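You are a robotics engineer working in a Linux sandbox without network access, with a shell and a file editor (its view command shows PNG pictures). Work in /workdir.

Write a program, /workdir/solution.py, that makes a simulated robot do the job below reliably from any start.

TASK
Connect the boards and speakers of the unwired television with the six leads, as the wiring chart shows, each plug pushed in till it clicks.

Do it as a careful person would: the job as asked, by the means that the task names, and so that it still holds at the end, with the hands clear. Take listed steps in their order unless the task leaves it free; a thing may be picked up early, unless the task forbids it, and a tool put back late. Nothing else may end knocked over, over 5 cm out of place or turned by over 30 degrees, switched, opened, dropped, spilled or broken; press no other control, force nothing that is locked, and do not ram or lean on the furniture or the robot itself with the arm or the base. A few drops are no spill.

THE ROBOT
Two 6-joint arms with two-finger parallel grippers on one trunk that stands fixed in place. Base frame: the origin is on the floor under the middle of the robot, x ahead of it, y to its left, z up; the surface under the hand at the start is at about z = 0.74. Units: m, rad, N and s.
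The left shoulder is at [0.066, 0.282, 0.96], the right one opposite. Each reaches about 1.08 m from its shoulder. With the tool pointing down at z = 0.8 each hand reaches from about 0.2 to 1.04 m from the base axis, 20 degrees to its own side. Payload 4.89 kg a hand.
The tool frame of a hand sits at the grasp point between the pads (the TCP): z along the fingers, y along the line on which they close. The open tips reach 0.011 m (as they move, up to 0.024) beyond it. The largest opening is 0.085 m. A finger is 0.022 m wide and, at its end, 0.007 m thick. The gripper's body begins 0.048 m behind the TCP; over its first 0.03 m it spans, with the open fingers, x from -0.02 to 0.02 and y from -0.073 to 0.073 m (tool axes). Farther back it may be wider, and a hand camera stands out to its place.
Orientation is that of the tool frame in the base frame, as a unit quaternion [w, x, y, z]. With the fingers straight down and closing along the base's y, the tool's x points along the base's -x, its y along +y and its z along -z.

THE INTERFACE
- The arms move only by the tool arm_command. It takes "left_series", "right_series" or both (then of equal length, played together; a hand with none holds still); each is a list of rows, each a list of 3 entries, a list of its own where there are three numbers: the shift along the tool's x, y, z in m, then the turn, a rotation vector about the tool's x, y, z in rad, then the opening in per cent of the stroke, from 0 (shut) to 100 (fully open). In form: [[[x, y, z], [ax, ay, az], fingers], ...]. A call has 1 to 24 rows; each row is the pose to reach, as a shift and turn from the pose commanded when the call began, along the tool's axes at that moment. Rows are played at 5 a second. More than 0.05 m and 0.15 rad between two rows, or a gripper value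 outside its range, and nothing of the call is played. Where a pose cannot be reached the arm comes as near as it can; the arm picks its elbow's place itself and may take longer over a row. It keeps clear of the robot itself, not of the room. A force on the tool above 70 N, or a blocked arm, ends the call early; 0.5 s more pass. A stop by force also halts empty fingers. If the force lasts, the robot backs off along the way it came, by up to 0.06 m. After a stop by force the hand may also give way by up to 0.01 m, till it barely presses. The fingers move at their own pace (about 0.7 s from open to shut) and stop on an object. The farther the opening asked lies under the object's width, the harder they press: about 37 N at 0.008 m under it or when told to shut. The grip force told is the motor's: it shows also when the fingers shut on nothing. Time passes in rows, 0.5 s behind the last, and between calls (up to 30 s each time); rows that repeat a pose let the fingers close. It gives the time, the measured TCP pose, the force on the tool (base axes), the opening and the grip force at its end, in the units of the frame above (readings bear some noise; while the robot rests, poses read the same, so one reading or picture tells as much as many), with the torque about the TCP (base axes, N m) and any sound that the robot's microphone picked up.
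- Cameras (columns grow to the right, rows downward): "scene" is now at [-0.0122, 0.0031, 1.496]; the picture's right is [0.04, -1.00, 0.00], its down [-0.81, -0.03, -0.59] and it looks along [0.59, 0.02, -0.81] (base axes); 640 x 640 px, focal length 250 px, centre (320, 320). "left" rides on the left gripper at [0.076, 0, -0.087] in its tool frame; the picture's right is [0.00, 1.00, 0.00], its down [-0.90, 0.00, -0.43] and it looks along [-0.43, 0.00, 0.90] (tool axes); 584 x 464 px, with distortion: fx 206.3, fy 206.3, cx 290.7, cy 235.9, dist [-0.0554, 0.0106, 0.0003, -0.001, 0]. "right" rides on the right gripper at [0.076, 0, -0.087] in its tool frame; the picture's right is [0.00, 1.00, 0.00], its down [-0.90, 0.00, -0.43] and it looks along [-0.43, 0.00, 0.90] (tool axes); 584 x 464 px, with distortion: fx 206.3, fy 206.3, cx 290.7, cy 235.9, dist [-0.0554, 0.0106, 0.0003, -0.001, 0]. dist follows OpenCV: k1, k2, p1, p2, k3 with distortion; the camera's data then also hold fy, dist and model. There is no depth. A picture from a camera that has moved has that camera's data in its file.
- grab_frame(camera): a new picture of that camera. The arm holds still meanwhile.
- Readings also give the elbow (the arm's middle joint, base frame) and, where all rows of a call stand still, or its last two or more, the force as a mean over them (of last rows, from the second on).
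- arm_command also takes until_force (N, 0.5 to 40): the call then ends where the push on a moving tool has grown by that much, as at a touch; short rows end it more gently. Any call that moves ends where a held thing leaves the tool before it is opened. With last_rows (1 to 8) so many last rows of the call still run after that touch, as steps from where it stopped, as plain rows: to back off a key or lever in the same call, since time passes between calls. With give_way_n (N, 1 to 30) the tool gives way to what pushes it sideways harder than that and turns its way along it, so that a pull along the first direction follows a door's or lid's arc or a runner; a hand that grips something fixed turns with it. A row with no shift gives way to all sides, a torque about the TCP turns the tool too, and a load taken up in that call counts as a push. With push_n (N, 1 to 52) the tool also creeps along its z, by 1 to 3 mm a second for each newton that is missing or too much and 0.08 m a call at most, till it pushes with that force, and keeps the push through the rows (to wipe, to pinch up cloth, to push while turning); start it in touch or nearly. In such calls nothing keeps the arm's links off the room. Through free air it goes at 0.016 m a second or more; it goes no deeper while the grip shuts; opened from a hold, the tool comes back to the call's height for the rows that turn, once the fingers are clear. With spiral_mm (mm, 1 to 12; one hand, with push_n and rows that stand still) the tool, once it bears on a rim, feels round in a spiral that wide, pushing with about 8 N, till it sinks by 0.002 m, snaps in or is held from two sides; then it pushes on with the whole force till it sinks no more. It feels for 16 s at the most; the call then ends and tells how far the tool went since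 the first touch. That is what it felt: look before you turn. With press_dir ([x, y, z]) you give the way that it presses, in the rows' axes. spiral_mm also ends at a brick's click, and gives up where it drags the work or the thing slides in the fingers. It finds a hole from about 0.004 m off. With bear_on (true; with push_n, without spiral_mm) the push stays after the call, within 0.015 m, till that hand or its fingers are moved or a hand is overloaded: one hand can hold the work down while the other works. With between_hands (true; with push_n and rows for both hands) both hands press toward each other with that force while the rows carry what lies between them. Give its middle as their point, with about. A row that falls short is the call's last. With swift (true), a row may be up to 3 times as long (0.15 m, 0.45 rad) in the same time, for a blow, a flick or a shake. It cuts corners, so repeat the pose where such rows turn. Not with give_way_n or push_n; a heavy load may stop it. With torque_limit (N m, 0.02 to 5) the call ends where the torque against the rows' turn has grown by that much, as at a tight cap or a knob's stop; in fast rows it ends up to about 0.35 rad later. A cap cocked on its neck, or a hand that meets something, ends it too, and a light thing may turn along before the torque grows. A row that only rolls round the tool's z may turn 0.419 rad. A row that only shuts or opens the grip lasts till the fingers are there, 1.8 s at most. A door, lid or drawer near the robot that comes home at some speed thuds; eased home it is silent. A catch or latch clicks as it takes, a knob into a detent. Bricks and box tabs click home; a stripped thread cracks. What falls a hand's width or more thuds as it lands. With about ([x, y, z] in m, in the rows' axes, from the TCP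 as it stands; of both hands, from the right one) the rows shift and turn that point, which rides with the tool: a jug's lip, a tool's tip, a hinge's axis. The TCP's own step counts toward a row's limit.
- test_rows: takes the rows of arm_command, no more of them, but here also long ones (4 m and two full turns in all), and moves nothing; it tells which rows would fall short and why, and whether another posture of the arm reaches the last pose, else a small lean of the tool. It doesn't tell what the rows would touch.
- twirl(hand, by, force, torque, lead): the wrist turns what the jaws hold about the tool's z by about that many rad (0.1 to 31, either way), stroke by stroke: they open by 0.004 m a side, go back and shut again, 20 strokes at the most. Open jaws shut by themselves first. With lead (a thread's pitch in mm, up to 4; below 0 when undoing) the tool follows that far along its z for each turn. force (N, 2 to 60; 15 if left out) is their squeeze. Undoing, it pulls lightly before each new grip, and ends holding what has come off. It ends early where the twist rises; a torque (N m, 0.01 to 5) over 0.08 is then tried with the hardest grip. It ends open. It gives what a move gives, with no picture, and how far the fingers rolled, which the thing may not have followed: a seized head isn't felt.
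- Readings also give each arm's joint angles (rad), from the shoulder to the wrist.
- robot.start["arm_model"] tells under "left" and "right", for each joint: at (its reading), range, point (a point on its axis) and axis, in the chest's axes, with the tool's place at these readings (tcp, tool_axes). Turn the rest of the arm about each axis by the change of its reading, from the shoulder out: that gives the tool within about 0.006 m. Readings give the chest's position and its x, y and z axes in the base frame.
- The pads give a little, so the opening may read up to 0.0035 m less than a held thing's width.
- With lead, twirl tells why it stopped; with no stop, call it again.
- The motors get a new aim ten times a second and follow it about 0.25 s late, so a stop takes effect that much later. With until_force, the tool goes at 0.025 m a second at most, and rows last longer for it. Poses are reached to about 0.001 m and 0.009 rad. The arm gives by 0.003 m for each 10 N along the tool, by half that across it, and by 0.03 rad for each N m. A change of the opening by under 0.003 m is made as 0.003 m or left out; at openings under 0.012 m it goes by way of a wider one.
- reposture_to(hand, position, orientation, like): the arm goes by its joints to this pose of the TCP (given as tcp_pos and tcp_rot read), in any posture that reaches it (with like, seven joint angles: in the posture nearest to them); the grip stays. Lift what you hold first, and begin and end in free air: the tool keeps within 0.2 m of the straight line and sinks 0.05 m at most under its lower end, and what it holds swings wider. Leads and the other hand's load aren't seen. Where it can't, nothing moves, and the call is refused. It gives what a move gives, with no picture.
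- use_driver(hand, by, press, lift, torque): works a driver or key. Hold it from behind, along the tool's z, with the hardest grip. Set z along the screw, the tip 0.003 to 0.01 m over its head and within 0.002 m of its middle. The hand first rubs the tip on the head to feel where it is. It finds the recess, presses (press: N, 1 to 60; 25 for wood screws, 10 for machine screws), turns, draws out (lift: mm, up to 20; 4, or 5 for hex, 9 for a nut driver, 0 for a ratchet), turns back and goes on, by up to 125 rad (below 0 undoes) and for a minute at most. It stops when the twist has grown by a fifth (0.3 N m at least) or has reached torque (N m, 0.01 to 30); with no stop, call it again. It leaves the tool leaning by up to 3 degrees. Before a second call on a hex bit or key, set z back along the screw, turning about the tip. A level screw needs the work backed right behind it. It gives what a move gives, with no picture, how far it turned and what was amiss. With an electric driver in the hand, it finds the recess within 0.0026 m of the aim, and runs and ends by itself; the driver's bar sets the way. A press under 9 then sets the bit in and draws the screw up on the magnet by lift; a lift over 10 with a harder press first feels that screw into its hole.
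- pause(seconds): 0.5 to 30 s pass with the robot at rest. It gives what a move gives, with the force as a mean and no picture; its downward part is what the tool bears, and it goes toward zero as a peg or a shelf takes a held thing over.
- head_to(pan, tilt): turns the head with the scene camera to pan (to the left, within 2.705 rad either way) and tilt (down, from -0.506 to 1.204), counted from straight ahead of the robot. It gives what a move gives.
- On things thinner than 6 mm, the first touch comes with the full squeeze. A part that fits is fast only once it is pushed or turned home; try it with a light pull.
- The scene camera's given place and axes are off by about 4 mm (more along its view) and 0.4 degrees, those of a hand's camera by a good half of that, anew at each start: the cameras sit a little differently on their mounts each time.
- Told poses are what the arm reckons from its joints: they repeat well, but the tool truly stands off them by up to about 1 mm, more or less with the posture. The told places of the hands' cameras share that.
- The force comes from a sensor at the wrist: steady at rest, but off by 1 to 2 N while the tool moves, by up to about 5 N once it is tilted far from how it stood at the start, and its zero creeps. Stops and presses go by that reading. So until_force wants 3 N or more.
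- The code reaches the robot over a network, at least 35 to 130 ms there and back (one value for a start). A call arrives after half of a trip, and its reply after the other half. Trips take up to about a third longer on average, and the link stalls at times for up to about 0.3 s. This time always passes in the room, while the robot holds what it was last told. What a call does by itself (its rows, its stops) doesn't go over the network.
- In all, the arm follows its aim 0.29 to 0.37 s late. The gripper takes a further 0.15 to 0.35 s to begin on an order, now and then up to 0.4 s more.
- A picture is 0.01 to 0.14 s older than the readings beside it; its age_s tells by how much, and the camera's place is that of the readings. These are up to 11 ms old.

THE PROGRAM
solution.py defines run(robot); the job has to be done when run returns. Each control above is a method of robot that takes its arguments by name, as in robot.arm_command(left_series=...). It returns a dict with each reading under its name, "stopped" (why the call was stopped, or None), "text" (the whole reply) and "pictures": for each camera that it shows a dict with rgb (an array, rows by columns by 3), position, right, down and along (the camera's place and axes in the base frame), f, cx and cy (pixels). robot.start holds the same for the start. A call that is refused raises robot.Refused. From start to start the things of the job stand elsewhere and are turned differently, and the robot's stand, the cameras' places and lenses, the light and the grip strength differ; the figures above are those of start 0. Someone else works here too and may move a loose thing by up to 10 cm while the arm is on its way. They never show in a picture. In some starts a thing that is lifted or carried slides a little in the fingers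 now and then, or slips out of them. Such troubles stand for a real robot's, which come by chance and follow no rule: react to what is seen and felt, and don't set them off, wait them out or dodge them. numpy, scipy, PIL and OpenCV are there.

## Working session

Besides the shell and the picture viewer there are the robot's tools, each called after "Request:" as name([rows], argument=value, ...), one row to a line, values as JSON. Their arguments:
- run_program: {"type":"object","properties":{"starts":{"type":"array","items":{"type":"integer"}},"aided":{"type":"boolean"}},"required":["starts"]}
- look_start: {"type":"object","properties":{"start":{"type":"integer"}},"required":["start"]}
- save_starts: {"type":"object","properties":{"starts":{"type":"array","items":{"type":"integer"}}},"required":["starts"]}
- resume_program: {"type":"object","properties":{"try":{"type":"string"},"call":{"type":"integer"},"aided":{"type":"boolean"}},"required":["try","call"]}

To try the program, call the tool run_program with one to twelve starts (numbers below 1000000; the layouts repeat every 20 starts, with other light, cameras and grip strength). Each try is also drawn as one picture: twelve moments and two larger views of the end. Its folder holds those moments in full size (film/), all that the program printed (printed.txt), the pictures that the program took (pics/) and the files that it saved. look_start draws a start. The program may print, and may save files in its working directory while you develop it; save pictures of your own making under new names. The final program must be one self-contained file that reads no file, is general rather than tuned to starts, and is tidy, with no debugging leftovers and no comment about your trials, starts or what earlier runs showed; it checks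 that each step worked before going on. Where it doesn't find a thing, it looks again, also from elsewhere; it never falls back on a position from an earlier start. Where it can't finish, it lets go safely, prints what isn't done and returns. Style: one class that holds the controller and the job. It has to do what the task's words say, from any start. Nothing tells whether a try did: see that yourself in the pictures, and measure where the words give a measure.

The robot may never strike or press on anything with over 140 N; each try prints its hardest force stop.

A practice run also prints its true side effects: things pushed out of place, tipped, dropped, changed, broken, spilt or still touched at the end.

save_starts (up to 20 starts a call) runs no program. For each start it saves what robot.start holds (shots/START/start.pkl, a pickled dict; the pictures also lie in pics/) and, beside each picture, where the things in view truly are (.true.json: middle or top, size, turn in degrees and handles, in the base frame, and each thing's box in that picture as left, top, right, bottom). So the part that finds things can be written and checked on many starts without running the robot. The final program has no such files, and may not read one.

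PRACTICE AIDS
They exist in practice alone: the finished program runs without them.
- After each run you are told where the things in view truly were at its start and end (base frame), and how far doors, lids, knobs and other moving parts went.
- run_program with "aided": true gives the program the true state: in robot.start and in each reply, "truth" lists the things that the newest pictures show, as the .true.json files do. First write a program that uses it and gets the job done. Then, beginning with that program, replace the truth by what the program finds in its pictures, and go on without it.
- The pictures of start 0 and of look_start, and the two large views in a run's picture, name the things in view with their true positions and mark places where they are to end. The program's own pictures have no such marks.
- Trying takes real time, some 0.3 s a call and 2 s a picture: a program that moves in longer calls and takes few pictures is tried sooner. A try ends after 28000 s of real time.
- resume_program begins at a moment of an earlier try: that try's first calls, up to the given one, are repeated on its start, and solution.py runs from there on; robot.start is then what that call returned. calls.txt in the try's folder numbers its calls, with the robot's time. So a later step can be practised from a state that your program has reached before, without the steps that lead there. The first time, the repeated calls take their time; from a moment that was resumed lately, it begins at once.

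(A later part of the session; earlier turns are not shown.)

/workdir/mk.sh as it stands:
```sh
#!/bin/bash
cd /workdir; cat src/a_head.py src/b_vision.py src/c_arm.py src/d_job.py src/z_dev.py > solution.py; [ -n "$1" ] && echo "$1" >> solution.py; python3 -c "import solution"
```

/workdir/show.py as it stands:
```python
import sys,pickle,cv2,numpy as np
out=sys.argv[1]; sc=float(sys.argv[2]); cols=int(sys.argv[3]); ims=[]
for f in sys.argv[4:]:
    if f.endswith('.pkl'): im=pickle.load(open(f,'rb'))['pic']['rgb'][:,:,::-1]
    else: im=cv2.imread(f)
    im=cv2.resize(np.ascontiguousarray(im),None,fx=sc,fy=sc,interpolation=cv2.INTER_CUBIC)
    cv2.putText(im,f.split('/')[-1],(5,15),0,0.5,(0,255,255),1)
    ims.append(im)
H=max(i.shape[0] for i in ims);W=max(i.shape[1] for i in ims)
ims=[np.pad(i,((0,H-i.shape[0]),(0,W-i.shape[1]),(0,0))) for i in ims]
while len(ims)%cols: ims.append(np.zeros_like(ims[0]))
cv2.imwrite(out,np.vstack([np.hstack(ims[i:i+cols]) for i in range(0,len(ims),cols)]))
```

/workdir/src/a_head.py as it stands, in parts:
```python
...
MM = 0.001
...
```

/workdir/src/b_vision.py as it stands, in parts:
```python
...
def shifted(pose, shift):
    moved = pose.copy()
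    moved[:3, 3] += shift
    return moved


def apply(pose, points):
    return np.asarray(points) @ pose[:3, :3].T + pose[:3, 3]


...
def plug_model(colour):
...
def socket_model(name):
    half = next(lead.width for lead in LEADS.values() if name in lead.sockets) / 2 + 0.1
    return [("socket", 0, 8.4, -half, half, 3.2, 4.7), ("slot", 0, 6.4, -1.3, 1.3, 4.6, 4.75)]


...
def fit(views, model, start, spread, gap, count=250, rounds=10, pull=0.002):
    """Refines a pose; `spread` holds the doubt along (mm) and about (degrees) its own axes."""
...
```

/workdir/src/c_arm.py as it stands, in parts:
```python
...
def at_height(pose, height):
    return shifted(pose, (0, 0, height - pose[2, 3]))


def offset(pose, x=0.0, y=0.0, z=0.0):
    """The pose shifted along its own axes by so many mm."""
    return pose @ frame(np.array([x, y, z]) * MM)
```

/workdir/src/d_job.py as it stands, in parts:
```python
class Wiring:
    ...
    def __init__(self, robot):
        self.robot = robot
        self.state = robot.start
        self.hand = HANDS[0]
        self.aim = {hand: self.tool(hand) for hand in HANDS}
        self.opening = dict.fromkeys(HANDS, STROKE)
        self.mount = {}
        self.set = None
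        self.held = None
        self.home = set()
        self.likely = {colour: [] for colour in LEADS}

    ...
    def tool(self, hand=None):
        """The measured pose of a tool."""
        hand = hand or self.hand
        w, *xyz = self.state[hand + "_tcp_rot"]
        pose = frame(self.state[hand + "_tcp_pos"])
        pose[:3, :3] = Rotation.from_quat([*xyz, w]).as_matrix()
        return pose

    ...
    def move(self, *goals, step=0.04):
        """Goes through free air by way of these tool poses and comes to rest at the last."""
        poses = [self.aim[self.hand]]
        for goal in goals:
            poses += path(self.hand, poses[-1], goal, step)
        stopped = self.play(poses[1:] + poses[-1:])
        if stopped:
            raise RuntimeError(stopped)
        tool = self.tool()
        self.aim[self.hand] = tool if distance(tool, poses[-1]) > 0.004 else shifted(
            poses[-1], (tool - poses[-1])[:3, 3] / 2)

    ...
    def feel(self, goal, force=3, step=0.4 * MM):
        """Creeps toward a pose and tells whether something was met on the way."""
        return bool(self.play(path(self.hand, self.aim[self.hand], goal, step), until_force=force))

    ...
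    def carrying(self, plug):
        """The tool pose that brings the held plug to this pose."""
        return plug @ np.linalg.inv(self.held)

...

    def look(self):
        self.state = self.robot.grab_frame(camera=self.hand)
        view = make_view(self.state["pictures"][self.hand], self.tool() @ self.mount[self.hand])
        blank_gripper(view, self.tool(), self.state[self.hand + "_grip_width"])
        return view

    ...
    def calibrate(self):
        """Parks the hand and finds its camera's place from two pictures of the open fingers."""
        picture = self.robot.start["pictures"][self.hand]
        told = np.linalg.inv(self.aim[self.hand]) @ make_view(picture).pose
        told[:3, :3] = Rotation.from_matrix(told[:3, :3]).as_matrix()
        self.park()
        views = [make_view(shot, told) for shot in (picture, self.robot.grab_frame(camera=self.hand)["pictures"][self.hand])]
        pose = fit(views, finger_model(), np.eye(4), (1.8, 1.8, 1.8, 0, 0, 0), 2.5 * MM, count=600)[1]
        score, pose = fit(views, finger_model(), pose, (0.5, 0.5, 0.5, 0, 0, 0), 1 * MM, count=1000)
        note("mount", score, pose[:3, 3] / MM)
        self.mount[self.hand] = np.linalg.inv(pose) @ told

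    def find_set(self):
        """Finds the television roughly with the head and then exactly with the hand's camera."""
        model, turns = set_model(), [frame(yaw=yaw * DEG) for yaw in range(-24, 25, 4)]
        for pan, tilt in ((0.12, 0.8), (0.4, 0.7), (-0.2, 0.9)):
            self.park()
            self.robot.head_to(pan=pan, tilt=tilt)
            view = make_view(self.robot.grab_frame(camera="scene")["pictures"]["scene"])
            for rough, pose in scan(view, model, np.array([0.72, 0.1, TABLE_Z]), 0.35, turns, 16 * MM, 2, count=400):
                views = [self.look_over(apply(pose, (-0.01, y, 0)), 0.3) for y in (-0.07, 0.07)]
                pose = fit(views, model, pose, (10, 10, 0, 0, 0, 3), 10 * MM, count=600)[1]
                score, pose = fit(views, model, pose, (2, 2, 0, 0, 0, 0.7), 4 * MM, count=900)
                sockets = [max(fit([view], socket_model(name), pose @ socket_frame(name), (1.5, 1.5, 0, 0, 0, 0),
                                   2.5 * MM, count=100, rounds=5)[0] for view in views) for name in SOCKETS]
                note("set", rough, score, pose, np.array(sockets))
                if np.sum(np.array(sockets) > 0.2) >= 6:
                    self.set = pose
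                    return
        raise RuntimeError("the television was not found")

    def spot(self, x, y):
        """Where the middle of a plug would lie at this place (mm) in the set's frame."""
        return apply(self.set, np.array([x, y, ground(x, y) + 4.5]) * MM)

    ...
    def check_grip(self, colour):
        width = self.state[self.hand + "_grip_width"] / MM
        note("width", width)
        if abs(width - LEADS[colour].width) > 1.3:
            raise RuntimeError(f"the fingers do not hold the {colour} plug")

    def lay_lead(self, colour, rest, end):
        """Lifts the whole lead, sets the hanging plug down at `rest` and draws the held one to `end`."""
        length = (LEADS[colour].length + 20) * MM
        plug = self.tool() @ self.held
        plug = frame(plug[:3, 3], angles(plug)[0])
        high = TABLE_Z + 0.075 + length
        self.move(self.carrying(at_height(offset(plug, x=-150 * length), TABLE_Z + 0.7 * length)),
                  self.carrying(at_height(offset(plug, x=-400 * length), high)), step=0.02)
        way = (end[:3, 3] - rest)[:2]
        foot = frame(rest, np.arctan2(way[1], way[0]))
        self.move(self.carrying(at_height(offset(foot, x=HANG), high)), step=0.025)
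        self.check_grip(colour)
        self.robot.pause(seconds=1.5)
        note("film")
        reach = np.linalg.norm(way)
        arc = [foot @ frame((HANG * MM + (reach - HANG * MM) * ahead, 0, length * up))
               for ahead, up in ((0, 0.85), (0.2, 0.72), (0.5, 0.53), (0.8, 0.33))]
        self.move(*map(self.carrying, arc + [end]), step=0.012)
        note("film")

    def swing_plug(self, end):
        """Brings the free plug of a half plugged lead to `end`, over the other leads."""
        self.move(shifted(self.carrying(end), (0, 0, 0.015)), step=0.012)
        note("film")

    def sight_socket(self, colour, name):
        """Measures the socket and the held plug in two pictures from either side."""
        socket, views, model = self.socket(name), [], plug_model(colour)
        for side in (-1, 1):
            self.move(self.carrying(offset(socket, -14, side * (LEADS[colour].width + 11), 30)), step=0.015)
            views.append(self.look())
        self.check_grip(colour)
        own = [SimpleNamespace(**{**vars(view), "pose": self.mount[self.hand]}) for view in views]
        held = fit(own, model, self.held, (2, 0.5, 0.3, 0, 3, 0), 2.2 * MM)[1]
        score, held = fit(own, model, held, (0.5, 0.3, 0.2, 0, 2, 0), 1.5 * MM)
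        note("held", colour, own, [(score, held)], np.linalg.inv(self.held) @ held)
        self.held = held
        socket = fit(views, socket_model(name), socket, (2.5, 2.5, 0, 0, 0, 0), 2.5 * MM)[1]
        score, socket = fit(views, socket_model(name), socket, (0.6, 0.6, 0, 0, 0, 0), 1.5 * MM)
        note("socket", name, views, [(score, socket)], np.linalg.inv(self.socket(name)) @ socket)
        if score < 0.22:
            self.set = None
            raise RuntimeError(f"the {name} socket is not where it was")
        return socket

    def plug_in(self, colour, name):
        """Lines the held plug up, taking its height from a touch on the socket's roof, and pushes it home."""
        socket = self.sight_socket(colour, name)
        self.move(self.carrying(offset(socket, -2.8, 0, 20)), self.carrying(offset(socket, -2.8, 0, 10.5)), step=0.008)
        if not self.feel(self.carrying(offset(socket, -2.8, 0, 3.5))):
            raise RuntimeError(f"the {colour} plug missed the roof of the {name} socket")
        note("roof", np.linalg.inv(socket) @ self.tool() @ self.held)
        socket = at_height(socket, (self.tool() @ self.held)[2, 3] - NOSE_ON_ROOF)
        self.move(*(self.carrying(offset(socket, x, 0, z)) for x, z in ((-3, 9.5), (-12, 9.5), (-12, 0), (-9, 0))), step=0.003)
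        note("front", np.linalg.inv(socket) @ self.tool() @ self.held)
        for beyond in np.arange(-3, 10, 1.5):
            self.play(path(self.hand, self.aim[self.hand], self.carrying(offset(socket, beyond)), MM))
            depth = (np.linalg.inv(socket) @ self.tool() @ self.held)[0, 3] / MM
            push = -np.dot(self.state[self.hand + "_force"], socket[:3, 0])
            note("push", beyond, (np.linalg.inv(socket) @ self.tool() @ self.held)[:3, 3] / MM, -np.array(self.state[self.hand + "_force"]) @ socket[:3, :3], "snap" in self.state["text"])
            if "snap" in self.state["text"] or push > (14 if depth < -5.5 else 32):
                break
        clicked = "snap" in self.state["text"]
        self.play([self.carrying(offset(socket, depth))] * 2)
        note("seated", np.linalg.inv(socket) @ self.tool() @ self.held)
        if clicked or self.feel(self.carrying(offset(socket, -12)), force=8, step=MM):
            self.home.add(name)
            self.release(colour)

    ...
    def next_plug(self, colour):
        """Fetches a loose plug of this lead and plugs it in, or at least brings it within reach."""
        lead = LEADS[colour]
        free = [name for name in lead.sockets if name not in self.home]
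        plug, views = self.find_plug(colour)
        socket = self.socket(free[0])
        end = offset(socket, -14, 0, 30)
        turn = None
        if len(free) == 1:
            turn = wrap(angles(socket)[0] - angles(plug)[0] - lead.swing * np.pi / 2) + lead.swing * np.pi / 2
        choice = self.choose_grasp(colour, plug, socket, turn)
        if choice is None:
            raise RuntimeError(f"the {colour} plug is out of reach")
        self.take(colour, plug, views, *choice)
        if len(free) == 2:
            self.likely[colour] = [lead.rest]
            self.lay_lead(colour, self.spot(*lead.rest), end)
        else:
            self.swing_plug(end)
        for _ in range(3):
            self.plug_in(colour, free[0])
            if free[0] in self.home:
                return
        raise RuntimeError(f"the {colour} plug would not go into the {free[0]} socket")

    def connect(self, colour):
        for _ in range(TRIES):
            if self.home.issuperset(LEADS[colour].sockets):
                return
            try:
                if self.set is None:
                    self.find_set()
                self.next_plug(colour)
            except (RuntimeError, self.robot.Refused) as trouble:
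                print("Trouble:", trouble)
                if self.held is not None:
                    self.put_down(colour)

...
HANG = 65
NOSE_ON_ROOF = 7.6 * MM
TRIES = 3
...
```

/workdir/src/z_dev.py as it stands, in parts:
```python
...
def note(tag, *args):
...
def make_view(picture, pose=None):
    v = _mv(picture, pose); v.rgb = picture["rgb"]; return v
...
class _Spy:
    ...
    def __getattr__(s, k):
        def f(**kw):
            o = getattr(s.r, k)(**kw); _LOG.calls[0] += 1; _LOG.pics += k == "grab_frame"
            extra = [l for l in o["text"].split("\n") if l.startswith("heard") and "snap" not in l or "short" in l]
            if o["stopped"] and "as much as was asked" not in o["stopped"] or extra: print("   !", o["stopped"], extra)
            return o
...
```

Request:
run_program(starts=[0])

```text
start 0: the program crashed; ended at 30 s after 12 calls; force stops 0; side effects: none; picture: runs/007_start0/film.png
truly, at the start (base frame, m): white lead middle [0.678, -0.199, 0.751]; white lead plug middle [0.584, -0.194, 0.752], turned -2.0 degrees; white lead plug middle [0.772, -0.203, 0.752], turned 176.0 degrees; red lead middle [0.64, 0.42, 0.751]; red lead plug middle [0.523, 0.42, 0.752], turned 0.0 degrees; red lead plug middle [0.757, 0.42, 0.752], turned -180.0 degrees; yellow lead middle [0.64, 0.48, 0.751]; yellow lead plug middle [0.536, 0.48, 0.752], turned 5.0 degrees; yellow lead plug middle [0.744, 0.48, 0.752], turned 175.0 degrees; grey lead middle [0.675, -0.258, 0.751]; grey lead plug middle [0.568, -0.253, 0.752], turned -5.0 degrees; grey lead plug middle [0.781, -0.264, 0.752], turned 179.0 degrees; blue lead middle [0.672, -0.313, 0.75]; blue lead plug middle [0.536, -0.307, 0.752], turned -9.0 degrees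; blue lead plug middle [0.808, -0.32, 0.752], turned 176.0 degrees; green lead middle [0.64, 0.54, 0.751]
truly, at the end (base frame, m): white lead middle [0.678, -0.199, 0.751]; white lead plug middle [0.584, -0.194, 0.752], turned -2.0 degrees; white lead plug middle [0.772, -0.203, 0.752], turned 176.0 degrees; red lead middle [0.64, 0.42, 0.751]; red lead plug middle [0.523, 0.42, 0.752], turned 0.0 degrees; red lead plug middle [0.757, 0.42, 0.752], turned -180.0 degrees; yellow lead middle [0.64, 0.48, 0.751]; yellow lead plug middle [0.744, 0.48, 0.752], turned 175.0 degrees; grey lead middle [0.675, -0.258, 0.751]; grey lead plug middle [0.568, -0.253, 0.752], turned -5.0 degrees; grey lead plug middle [0.781, -0.264, 0.752], turned 179.0 degrees; blue lead middle [0.672, -0.313, 0.75]; blue lead plug middle [0.536, -0.307, 0.752], turned -9.0 degrees; blue lead plug middle [0.808, -0.32, 0.752], turned 176.0 degrees; green lead plug middle [0.724, 0.54, 0.752], turned 179.0 degrees; unwired television middle [0.65, 0.13, 0.773], turned -90.0 degrees
1 c3 t6 R mount 0.39 [-1.05 -3.21 0.39]
2 c6 t13 L mount 0.41 [1.97 1.28 -1.36]
Traceback (most recent call last):
  File "solution.py", line 818, in run
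    job.run()
    ~~~~~~~^^
  File "solution.py", line 744, in run
    self.connect(colour)
    ~~~~~~~~~~~~^^^^^^^^
  File "solution.py", line 817, in <lambda>
    job.connect = lambda c: _cn(c) if c in ONLY else None
                            ~~~^^^
  File "solution.py", line 733, in connect
    self.find_set()
    ~~~~~~~~~~~~~^^
  File "solution.py", line 500, in find_set
    views = [self.look_over(apply(pose, (-0.01, y, 0)), 0.3) for y in (-0.07, 0.07)]
             ~~~~~~~~~~~~~~^^^^^^^^^^^^^^^^^^^^^^^^^^^^^^^^^
  File "solution.py", line 478, in look_over
    return self.look()
           ~~~~~~~~~^^
  File "solution.py", line 800, in _look
    v = _lk(self); v.tool = self.tool(); v.opening = self.state[self.hand + "_grip_width"]; return v
  File "solution.py", line 465, in look
    view = make_view(self.state["pictures"][self.hand], self.tool() @ self.mount[self.hand])
                                                        ~~~~~~~~~^^
  File "solution.py", line 404, in tool
    w, *xyz = self.state[hand + "_tcp_rot"]
              ~~~~~~~~~~^^^^^^^^^^^^^^^^^^^
KeyError: 'left_tcp_rot'
```

```bash
cd /workdir && python3 - <<'EOF'
s=open('src/d_job.py').read()
s=s.replace('''        self.state = self.robot.grab_frame(camera=self.hand)
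        view = make_view(self.state["pictures"][self.hand], self.tool() @ self.mount[self.hand])
''','''        view = make_view(self.picture(self.hand), self.tool() @ self.mount[self.hand])
''')
s=s.replace('''    def look(self):''','''    def picture(self, camera):
        return self.robot.grab_frame(camera=camera)["pictures"][camera]

    def look(self):''')
s=s.replace('self.robot.grab_frame(camera=self.hand)["pictures"][self.hand])]','self.picture(self.hand))]')
s=s.replace('self.robot.grab_frame(camera="scene")["pictures"]["scene"]','self.picture("scene")')
s=s.replace('poses[1:] + poses[-1:])','poses[1:] + poses[-1:] * 2)')
open('src/d_job.py','w').write(s)
s=open('src/z_dev.py').read()
s=s.replace('if o["stopped"] and','if o.get("stopped") and').replace('print("   !", o["stopped"]','print("   !", o.get("stopped")')
open('src/z_dev.py','w').write(s)
EOF
./mk.sh "ONLY=['white','blue']"
```

```text
(no output)
```

Request:
run_program(starts=[0])

```text
start 0: the program crashed; ended at 155 s after 65 calls; force stops 0; side effects: leads panel b is still touched; picture: runs/008_start0/film.png
truly, at the start (base frame, m): white lead middle [0.678, -0.199, 0.751]; white lead plug middle [0.584, -0.194, 0.752], turned -2.0 degrees; white lead plug middle [0.772, -0.203, 0.752], turned 176.0 degrees; red lead middle [0.64, 0.42, 0.751]; red lead plug middle [0.523, 0.42, 0.752], turned 0.0 degrees; red lead plug middle [0.757, 0.42, 0.752], turned -180.0 degrees; yellow lead middle [0.64, 0.48, 0.751]; yellow lead plug middle [0.536, 0.48, 0.752], turned 5.0 degrees; yellow lead plug middle [0.744, 0.48, 0.752], turned 175.0 degrees; grey lead middle [0.675, -0.258, 0.751]; grey lead plug middle [0.568, -0.253, 0.752], turned -5.0 degrees; grey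 lead plug middle [0.781, -0.264, 0.752], turned 179.0 degrees; blue lead middle [0.672, -0.313, 0.75]; blue lead plug middle [0.536, -0.307, 0.752], turned -9.0 degrees; blue lead plug middle [0.808, -0.32, 0.752], turned 176.0 degrees; green lead middle [0.64, 0.54, 0.751]
truly, at the end (base frame, m): white lead middle [0.72, 0.145, 0.791]; white lead plug middle [0.738, 0.059, 0.778], turned 67.0 degrees; white lead plug middle [0.745, 0.207, 0.808], turned 38.0 degrees; red lead middle [0.64, 0.42, 0.751]; red lead plug middle [0.523, 0.42, 0.752], turned -16.0 degrees; red lead plug middle [0.757, 0.42, 0.752], turned -148.0 degrees; yellow lead middle [0.64, 0.48, 0.751]; yellow lead plug middle [0.744, 0.48, 0.752], turned -120.0 degrees; grey lead middle [0.675, -0.258, 0.751]; grey lead plug middle [0.568, -0.253, 0.752], turned -5.0 degrees; grey lead plug middle [0.781, -0.264, 0.752], turned 179.0 degrees; blue lead middle [0.672, -0.313, 0.75]; blue lead plug middle [0.536, -0.307, 0.752], turned -9.0 degrees; wiring board middle [0.64, 0.22, 0.744], turned -90.0 degrees; unwired television middle [0.65, 0.13, 0.773], turned -90.0 degrees; wiring chart middle [0.927, 0.086, 0.873], turned -90.0 degrees
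 board socket is not where it was
Traceback (most recent call last):
  File "solution.py", line 736, in connect
    self.next_plug(colour)
    ~~~~~~~~~~~~~~^^^^^^^^
  File "solution.py", line 724, in next_plug
    self.plug_in(colour, free[0])
    ~~~~~~~~~~~~^^^^^^^^^^^^^^^^^
  File "solution.py", line 668, in plug_in
    socket = self.sight_socket(colour, name)
  File "solution.py", line 663, in sight_socket
    raise RuntimeError(f"the {name} socket is not where it was")
RuntimeError: the source board socket is not where it was

During handling of the above exception, another exception occurred:

Traceback (most recent call last):
ValueError: not enough values to unpack (expected 2, got 0)

During handling of the above exception, another exception occurred:

Traceback (most recent call last):
  File "solution.py", line 820, in run
    job.run()
    ~~~~~~~^^
  File "solution.py", line 746, in run
    self.connect(colour)
    ~~~~~~~~~~~~^^^^^^^^
  File "solution.py", line 819, in <lambda>
    job.connect = lambda c: _cn(c) if c in ONLY else None
                            ~~~^^^
  File "solution.py", line 740, in connect
    self.put_down(colour)
    ~~~~~~~~~~~~~^^^^^^^^
  File "solution.py", line 698, in put_down
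    self.likely[colour] = [tuple(self.place(point))] + self.likely[colour]
                                 ~~~~~~~~~~^^^^^^^
  File "solution.py", line 518, in place
    return apply(np.linalg.inv(self.set), point)[:2] / MM
                 ~~~~~~~~~~~~~^^^^^^^^^^
numpy.linalg.LinAlgError: 0-dimensional array given. Array must be at least two-dimensional
```

```bash
cd /workdir; head -60 runs/008_start0/printed.txt | cut -c1-250
```

```text
1 c3 t6 R mount 0.39 [-1.07 -3.22 0.37]
2 c6 t14 L mount 0.42 [1.94 1.28 -1.39]
3 c14 t34 L set 0.13 0.16 <644.6 129.7 740.0|-0.2 -0.0 0.0> [0.33 0.38 0.45 0.42 0.39 0.41 0.45 0.54 0.49 0.41 0.35 0.36]
4 c16 t46 L candidates white p6 ((0.57 <-64.9 -323.8 12.5|176.7 -0.0 0.0>) (0.53 <-65.1 -324.6 12.5|-179.9 -0.0 0.0>) (0.36 <-55.4 -324.5 12.5|-5.7 -0.0 0.0>) (0.36 <-55.5 -324.4 12.5|-4.5 -0.0 0.0>))
5 c18 t52 L plug white p7 ((0.56 <-65.1 -323.9 11.9|177.3 -0.0 0.0>))
6 c18 t52 L grasp (left 1 0)
7 c20 t56 L before grip white p8 ((0.56 <-65.1 -323.9 11.9|177.3 -0.0 0.0>))
8 c20 t56 L plug white p8 ((0.57 <-65.0 -324.0 11.6|177.3 -0.0 0.0>))
9 c23 t66 L touch 0.58
10 c25 t69 L width 26.80
11 c26 t71 L width 26.80
12 c28 t79 L width 27.20
13 c35 t92 L width 26.80
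14 c35 t92 L held white p10 (0.31) <-0.2 -0.1 0.0|-0.0 -4.1 0.0>
15 c35 t92 L socket main PANEL p10 (0.41) <0.3 1.7 0.0|0.0 -0.0 0.0>
16 c37 t100 L roof <-3.1 -0.1 6.5|-0.0 0.2 -0.2>
17 c38 t103 L front <-8.9 0.6 -0.5|-0.0 -0.2 -0.0>
18 c39 t105 L push -3.00 [-5.35 -0.12 0.45] [6.49 2.82 -0.50] False
19 c40 t106 L push -1.50 [-4.54 -0.14 0.50] [9.09 3.93 -0.70] False
20 c41 t108 L push 0.00 [-4.04 -0.15 0.50] [9.40 1.33 -0.30] False
21 c42 t109 L push 1.50 [-3.47 0.02 0.58] [11.29 2.34 -0.80] False
22 c43 t110 L push 3.00 [-2.73 -0.17 0.55] [13.79 3.25 -0.80] False
23 c44 t111 L push 4.50 [0.43 -0.16 0.58] [10.89 2.94 -0.60] True
24 c45 t112 L seated <0.5 -0.2 0.6|0.0 -0.2 -0.0>
25 c49 t119 L candidates white p11 ((0.49 <55.2 114.6 27.5|106.9 -0.0 0.0>) (0.23 <65.5 132.0 27.5|-84.4 -0.0 0.0>) (0.17 <71.7 125.2 27.5|34.7 -0.0 0.0>) (0.16 <-29.2 39.2 27.5|-4.8 -0.0 0.0>))
26 c51 t125 L plug white p12 ((0.33 <55.0 114.6 28.7|107.2 -0.0 0.0>))
27 c51 t125 L grasp (left -1 0)
28 c53 t130 L before grip white p13 ((0.34 <55.0 114.6 28.7|107.2 -0.0 0.0>))
29 c53 t130 L plug white p13 ((0.32 <55.3 114.7 27.4|107.4 -0.0 0.0>))
30 c56 t140 L touch 0.77
31 c58 t143 L width 26.80
32 c59 t144 L width 26.80
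33 c65 t155 L width 27.20
34 c65 t155 L held white p15 (0.18) <0.4 -0.0 -0.1|0.0 4.1 0.0>
35 c65 t155 L socket source board p15 (0.05) <-5.9 -0.2 0.0|-0.0 -0.0 0.0>
Trouble: the source board socket is not where it was
Traceback (most recent call last):
  File "solution.py", line 736, in connect
    self.next_plug(colour)
    ~~~~~~~~~~~~~~^^^^^^^^
  File "solution.py", line 724, in next_plug
    self.plug_in(colour, free[0])
    ~~~~~~~~~~~~^^^^^^^^^^^^^^^^^
  File "solution.py", line 668, in plug_in
    socket = self.sight_socket(colour, name)
  File "solution.py", line 663, in sight_socket
    raise RuntimeError(f"the {name} socket is not where it was")
RuntimeError: the source board socket is not where it was

During handling of the above exception, another exception occurred:

Traceback (most recent call last):
ValueError: not enough values to unpack (expected 2, got 0)

During handling of the above exception, another exception occurred:

Traceback (most recent call last):
```

View /workdir/runs/008_start0/crops0.png

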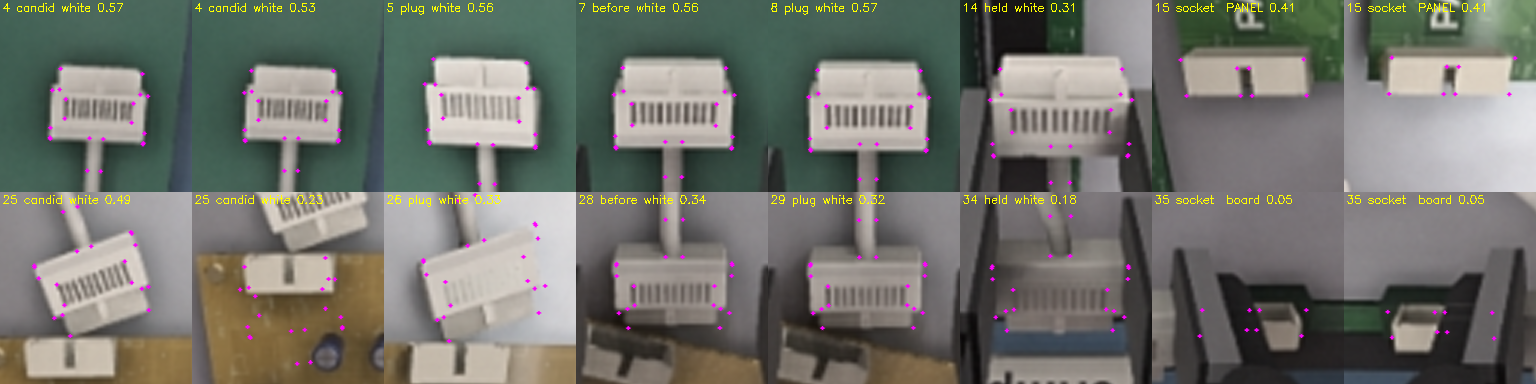

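```bash
cd /workdir && ls runs/008_start0/pics | grep png | tr '\n' ' '; ls -la --time-style=full-iso runs/008_start0/n*.pkl runs/008_start0/solution.py runs/008_start0/film.png | awk '{print $7,$9}'; python3 show.py v/a.png 1 3 $(ls runs/008_start0/pics/*left.png | tail -7 | head -6)
```

```text
000_left.png 000_right.png 000_scene.png 004_right.png 008_left.png 013_scene.png 016_left.png 018_left.png 021_left.png 024_left.png 026_left.png 044_left.png 047_left.png 065_left.png 067_left.png 070_left.png 082_left.png 084_left.png 00:00:00.000000000 runs/008_start0/film.png
15:22:08.831870296 runs/008_start0/n004.pkl
15:22:16.205440489 runs/008_start0/n005.pkl
15:22:21.628523337 runs/008_start0/n007.pkl
15:22:23.823366186 runs/008_start0/n008.pkl
15:23:21.688517339 runs/008_start0/n014.pkl
15:23:22.089701772 runs/008_start0/n015.pkl
15:24:10.677813939 runs/008_start0/n025.pkl
15:24:18.225689435 runs/008_start0/n026.pkl
15:24:23.378166285 runs/008_start0/n028.pkl
15:24:25.778010045 runs/008_start0/n029.pkl
15:25:07.000286886 runs/008_start0/n034.pkl
15:25:07.427135201 runs/008_start0/n035.pkl
15:21:01.628925134 runs/008_start0/solution.py
```

View /workdir/v/a.png

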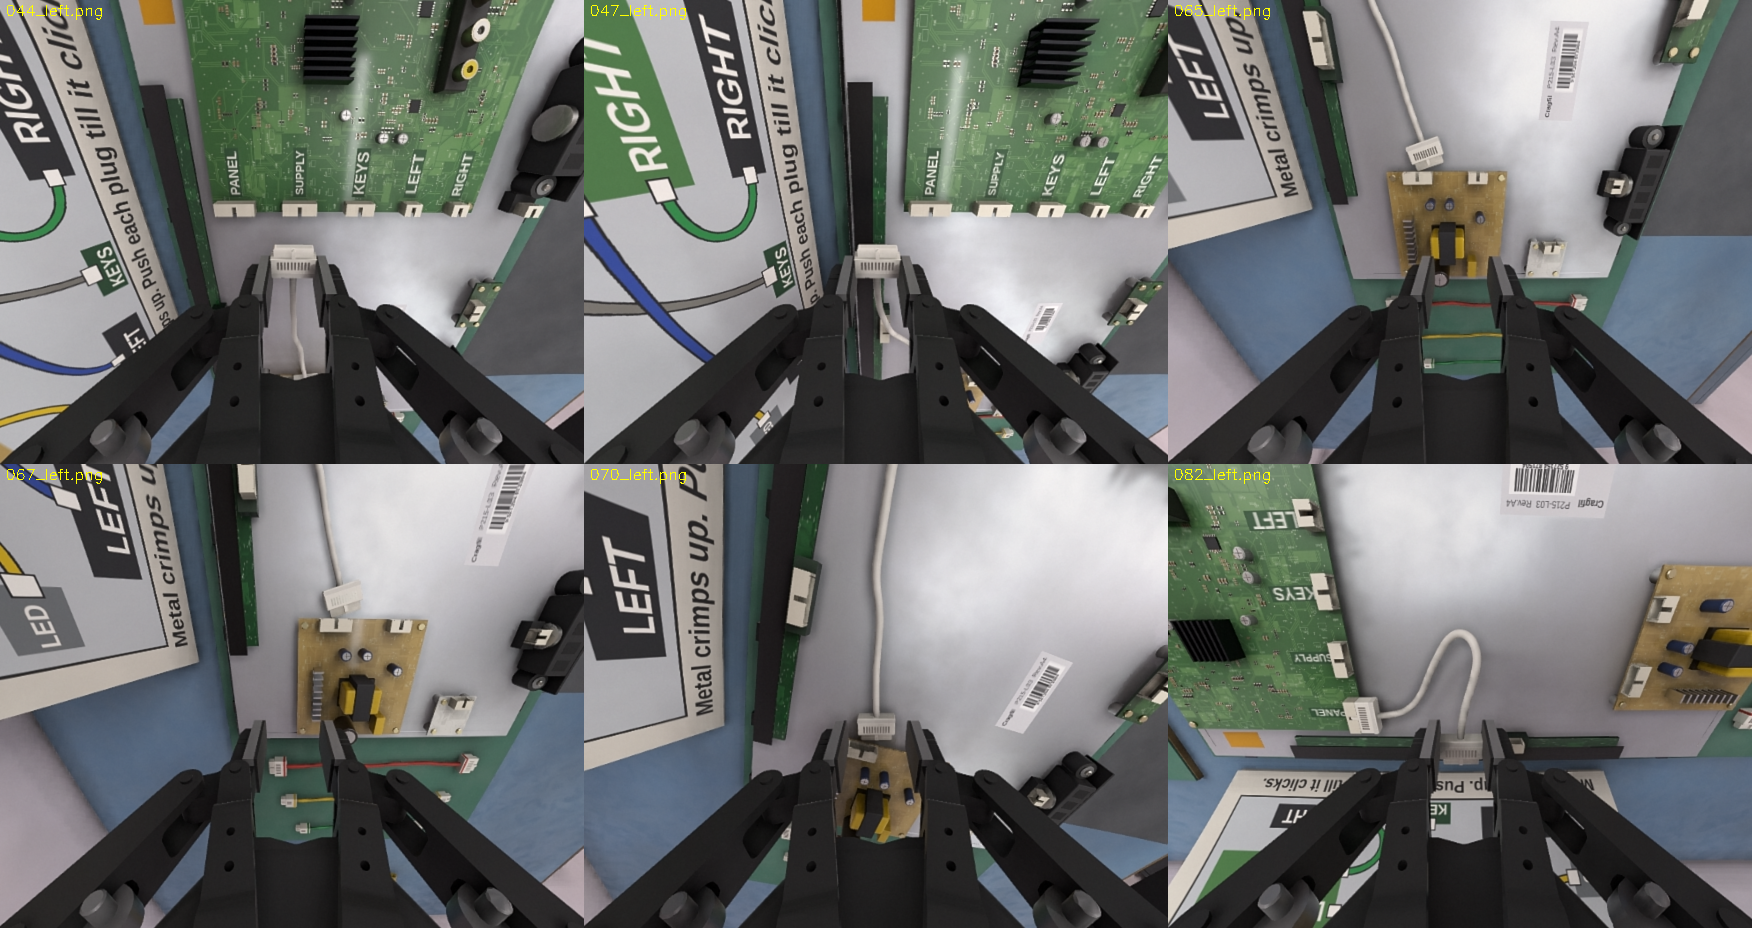

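```bash
cd /workdir && python3 - <<'EOF'
s=open('src/d_job.py').read()
a=s.index('    def sight_socket'); b=s.index('        note("front"')
s=s[:a]+'''    def sighting_pose(self, name, other_end):
        """Where to hold a plug so that the camera sees its socket past the fingers."""
        socket = self.socket(name)
        if self.held[0, 0] > 0:
            return offset(socket, -14, 0, 28)
        side = np.sign(apply(np.linalg.inv(socket), other_end)[1])
        return offset(socket, 8, side * (self.state[self.hand + "_grip_width"] / MM + 10), 35)

    def sight_socket(self, colour, name):
        """Measures the held plug and the socket; gives the socket and the line of sight to it."""
        self.check_grip(colour)
        view, model = self.look(), plug_model(colour)
        own = [SimpleNamespace(**{**vars(view), "pose": self.mount[self.hand]})]
        held = fit(own, model, self.held, (2, 0.5, 0, 0, 0, 0), 2.2 * MM)[1]
        score, held = fit(own, model, held, (0.5, 0.3, 0, 0, 0, 0), 1.5 * MM)
        note("held", colour, own, [(score, held)], np.linalg.inv(self.held) @ held)
        self.held = held
        socket = fit([view], socket_model(name), self.socket(name), (2.5, 2.5, 0, 0, 0, 0), 2.5 * MM)[1]
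        score, socket = fit([view], socket_model(name), socket, (0.6, 0.6, 0, 0, 0, 0), 1.5 * MM)
        note("socket", name, [view], [(score, socket)], np.linalg.inv(self.socket(name)) @ socket)
        if score < 0.22:
            self.set_known = False
            raise RuntimeError(f"the {name} socket is not where it was")
        return socket

    def plug_in(self, colour, name):
        """Lines the held plug up, taking its height from a touch on the socket's roof, and pushes it home."""
        socket = self.sight_socket(colour, name)
        self.move(self.carrying(offset(socket, -2.8, 0, 20)), self.carrying(offset(socket, -2.8, 0, 10)), step=0.008)
        if not self.feel(self.carrying(offset(socket, -2.8, 0, 3.5))):
            raise RuntimeError(f"the {colour} plug missed the roof of the {name} socket")
        note("roof", np.linalg.inv(socket) @ self.tool() @ self.held)
        socket = at_height(socket, (self.tool() @ self.held)[2, 3] - NOSE_ON_ROOF)
        self.move(*(self.carrying(offset(socket, x, 0, z)) for x, z in ((-3, 9.5), (-12, 9.5), (-12, 0), (-9, 0))), step=0.004)
'''+s[b:]
s=s.replace('''        end = offset(socket, -14, 0, 30)
''','')
s=s.replace('''        if len(free) == 2:
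            self.likely[colour] = [lead.rest]
            self.lay_lead(colour, self.spot(*lead.rest), end)
        else:
            self.swing_plug(end)
        for _ in range(3):
            self.plug_in(colour, free[0])
''','''        if len(free) == 2:
            self.likely[colour] = [lead.rest]
            end = self.sighting_pose(free[0], self.spot(*lead.rest))
            self.lay_lead(colour, self.spot(*lead.rest), end)
        else:
            end = self.sighting_pose(free[0], self.socket(*set(lead.sockets) - set(free))[:3, 3])
            self.move(shifted(self.carrying(end), (0, 0, 0.015)), step=0.012)
        for _ in range(3):
            self.move(at_height(self.aim[self.hand], self.carrying(end)[2, 3]), self.carrying(end), step=0.012)
            self.plug_in(colour, free[0])
''')
a=s.index('    def swing_plug'); b=s.index('    def sighting_pose')
s=s[:a]+s[b:]
s=s.replace('''        self.set = None
        self.held''','''        self.set = None
        self.set_known = False
        self.held''')
s=s.replace("self.set = pose\n","self.set, self.set_known = pose, True\n").replace("if self.set is None:","if not self.set_known:")
s=s.replace("for beyond in np.arange(-3, 10, 1.5):","for beyond in np.arange(0, 12, 2):")
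s=s.replace("NOSE_ON_ROOF = 7.6","NOSE_ON_ROOF = 7.3")
s=s.replace('''        note("film")\n''','')
open('src/d_job.py','w').write(s)
EOF
./mk.sh
```

```text
(no output)
```

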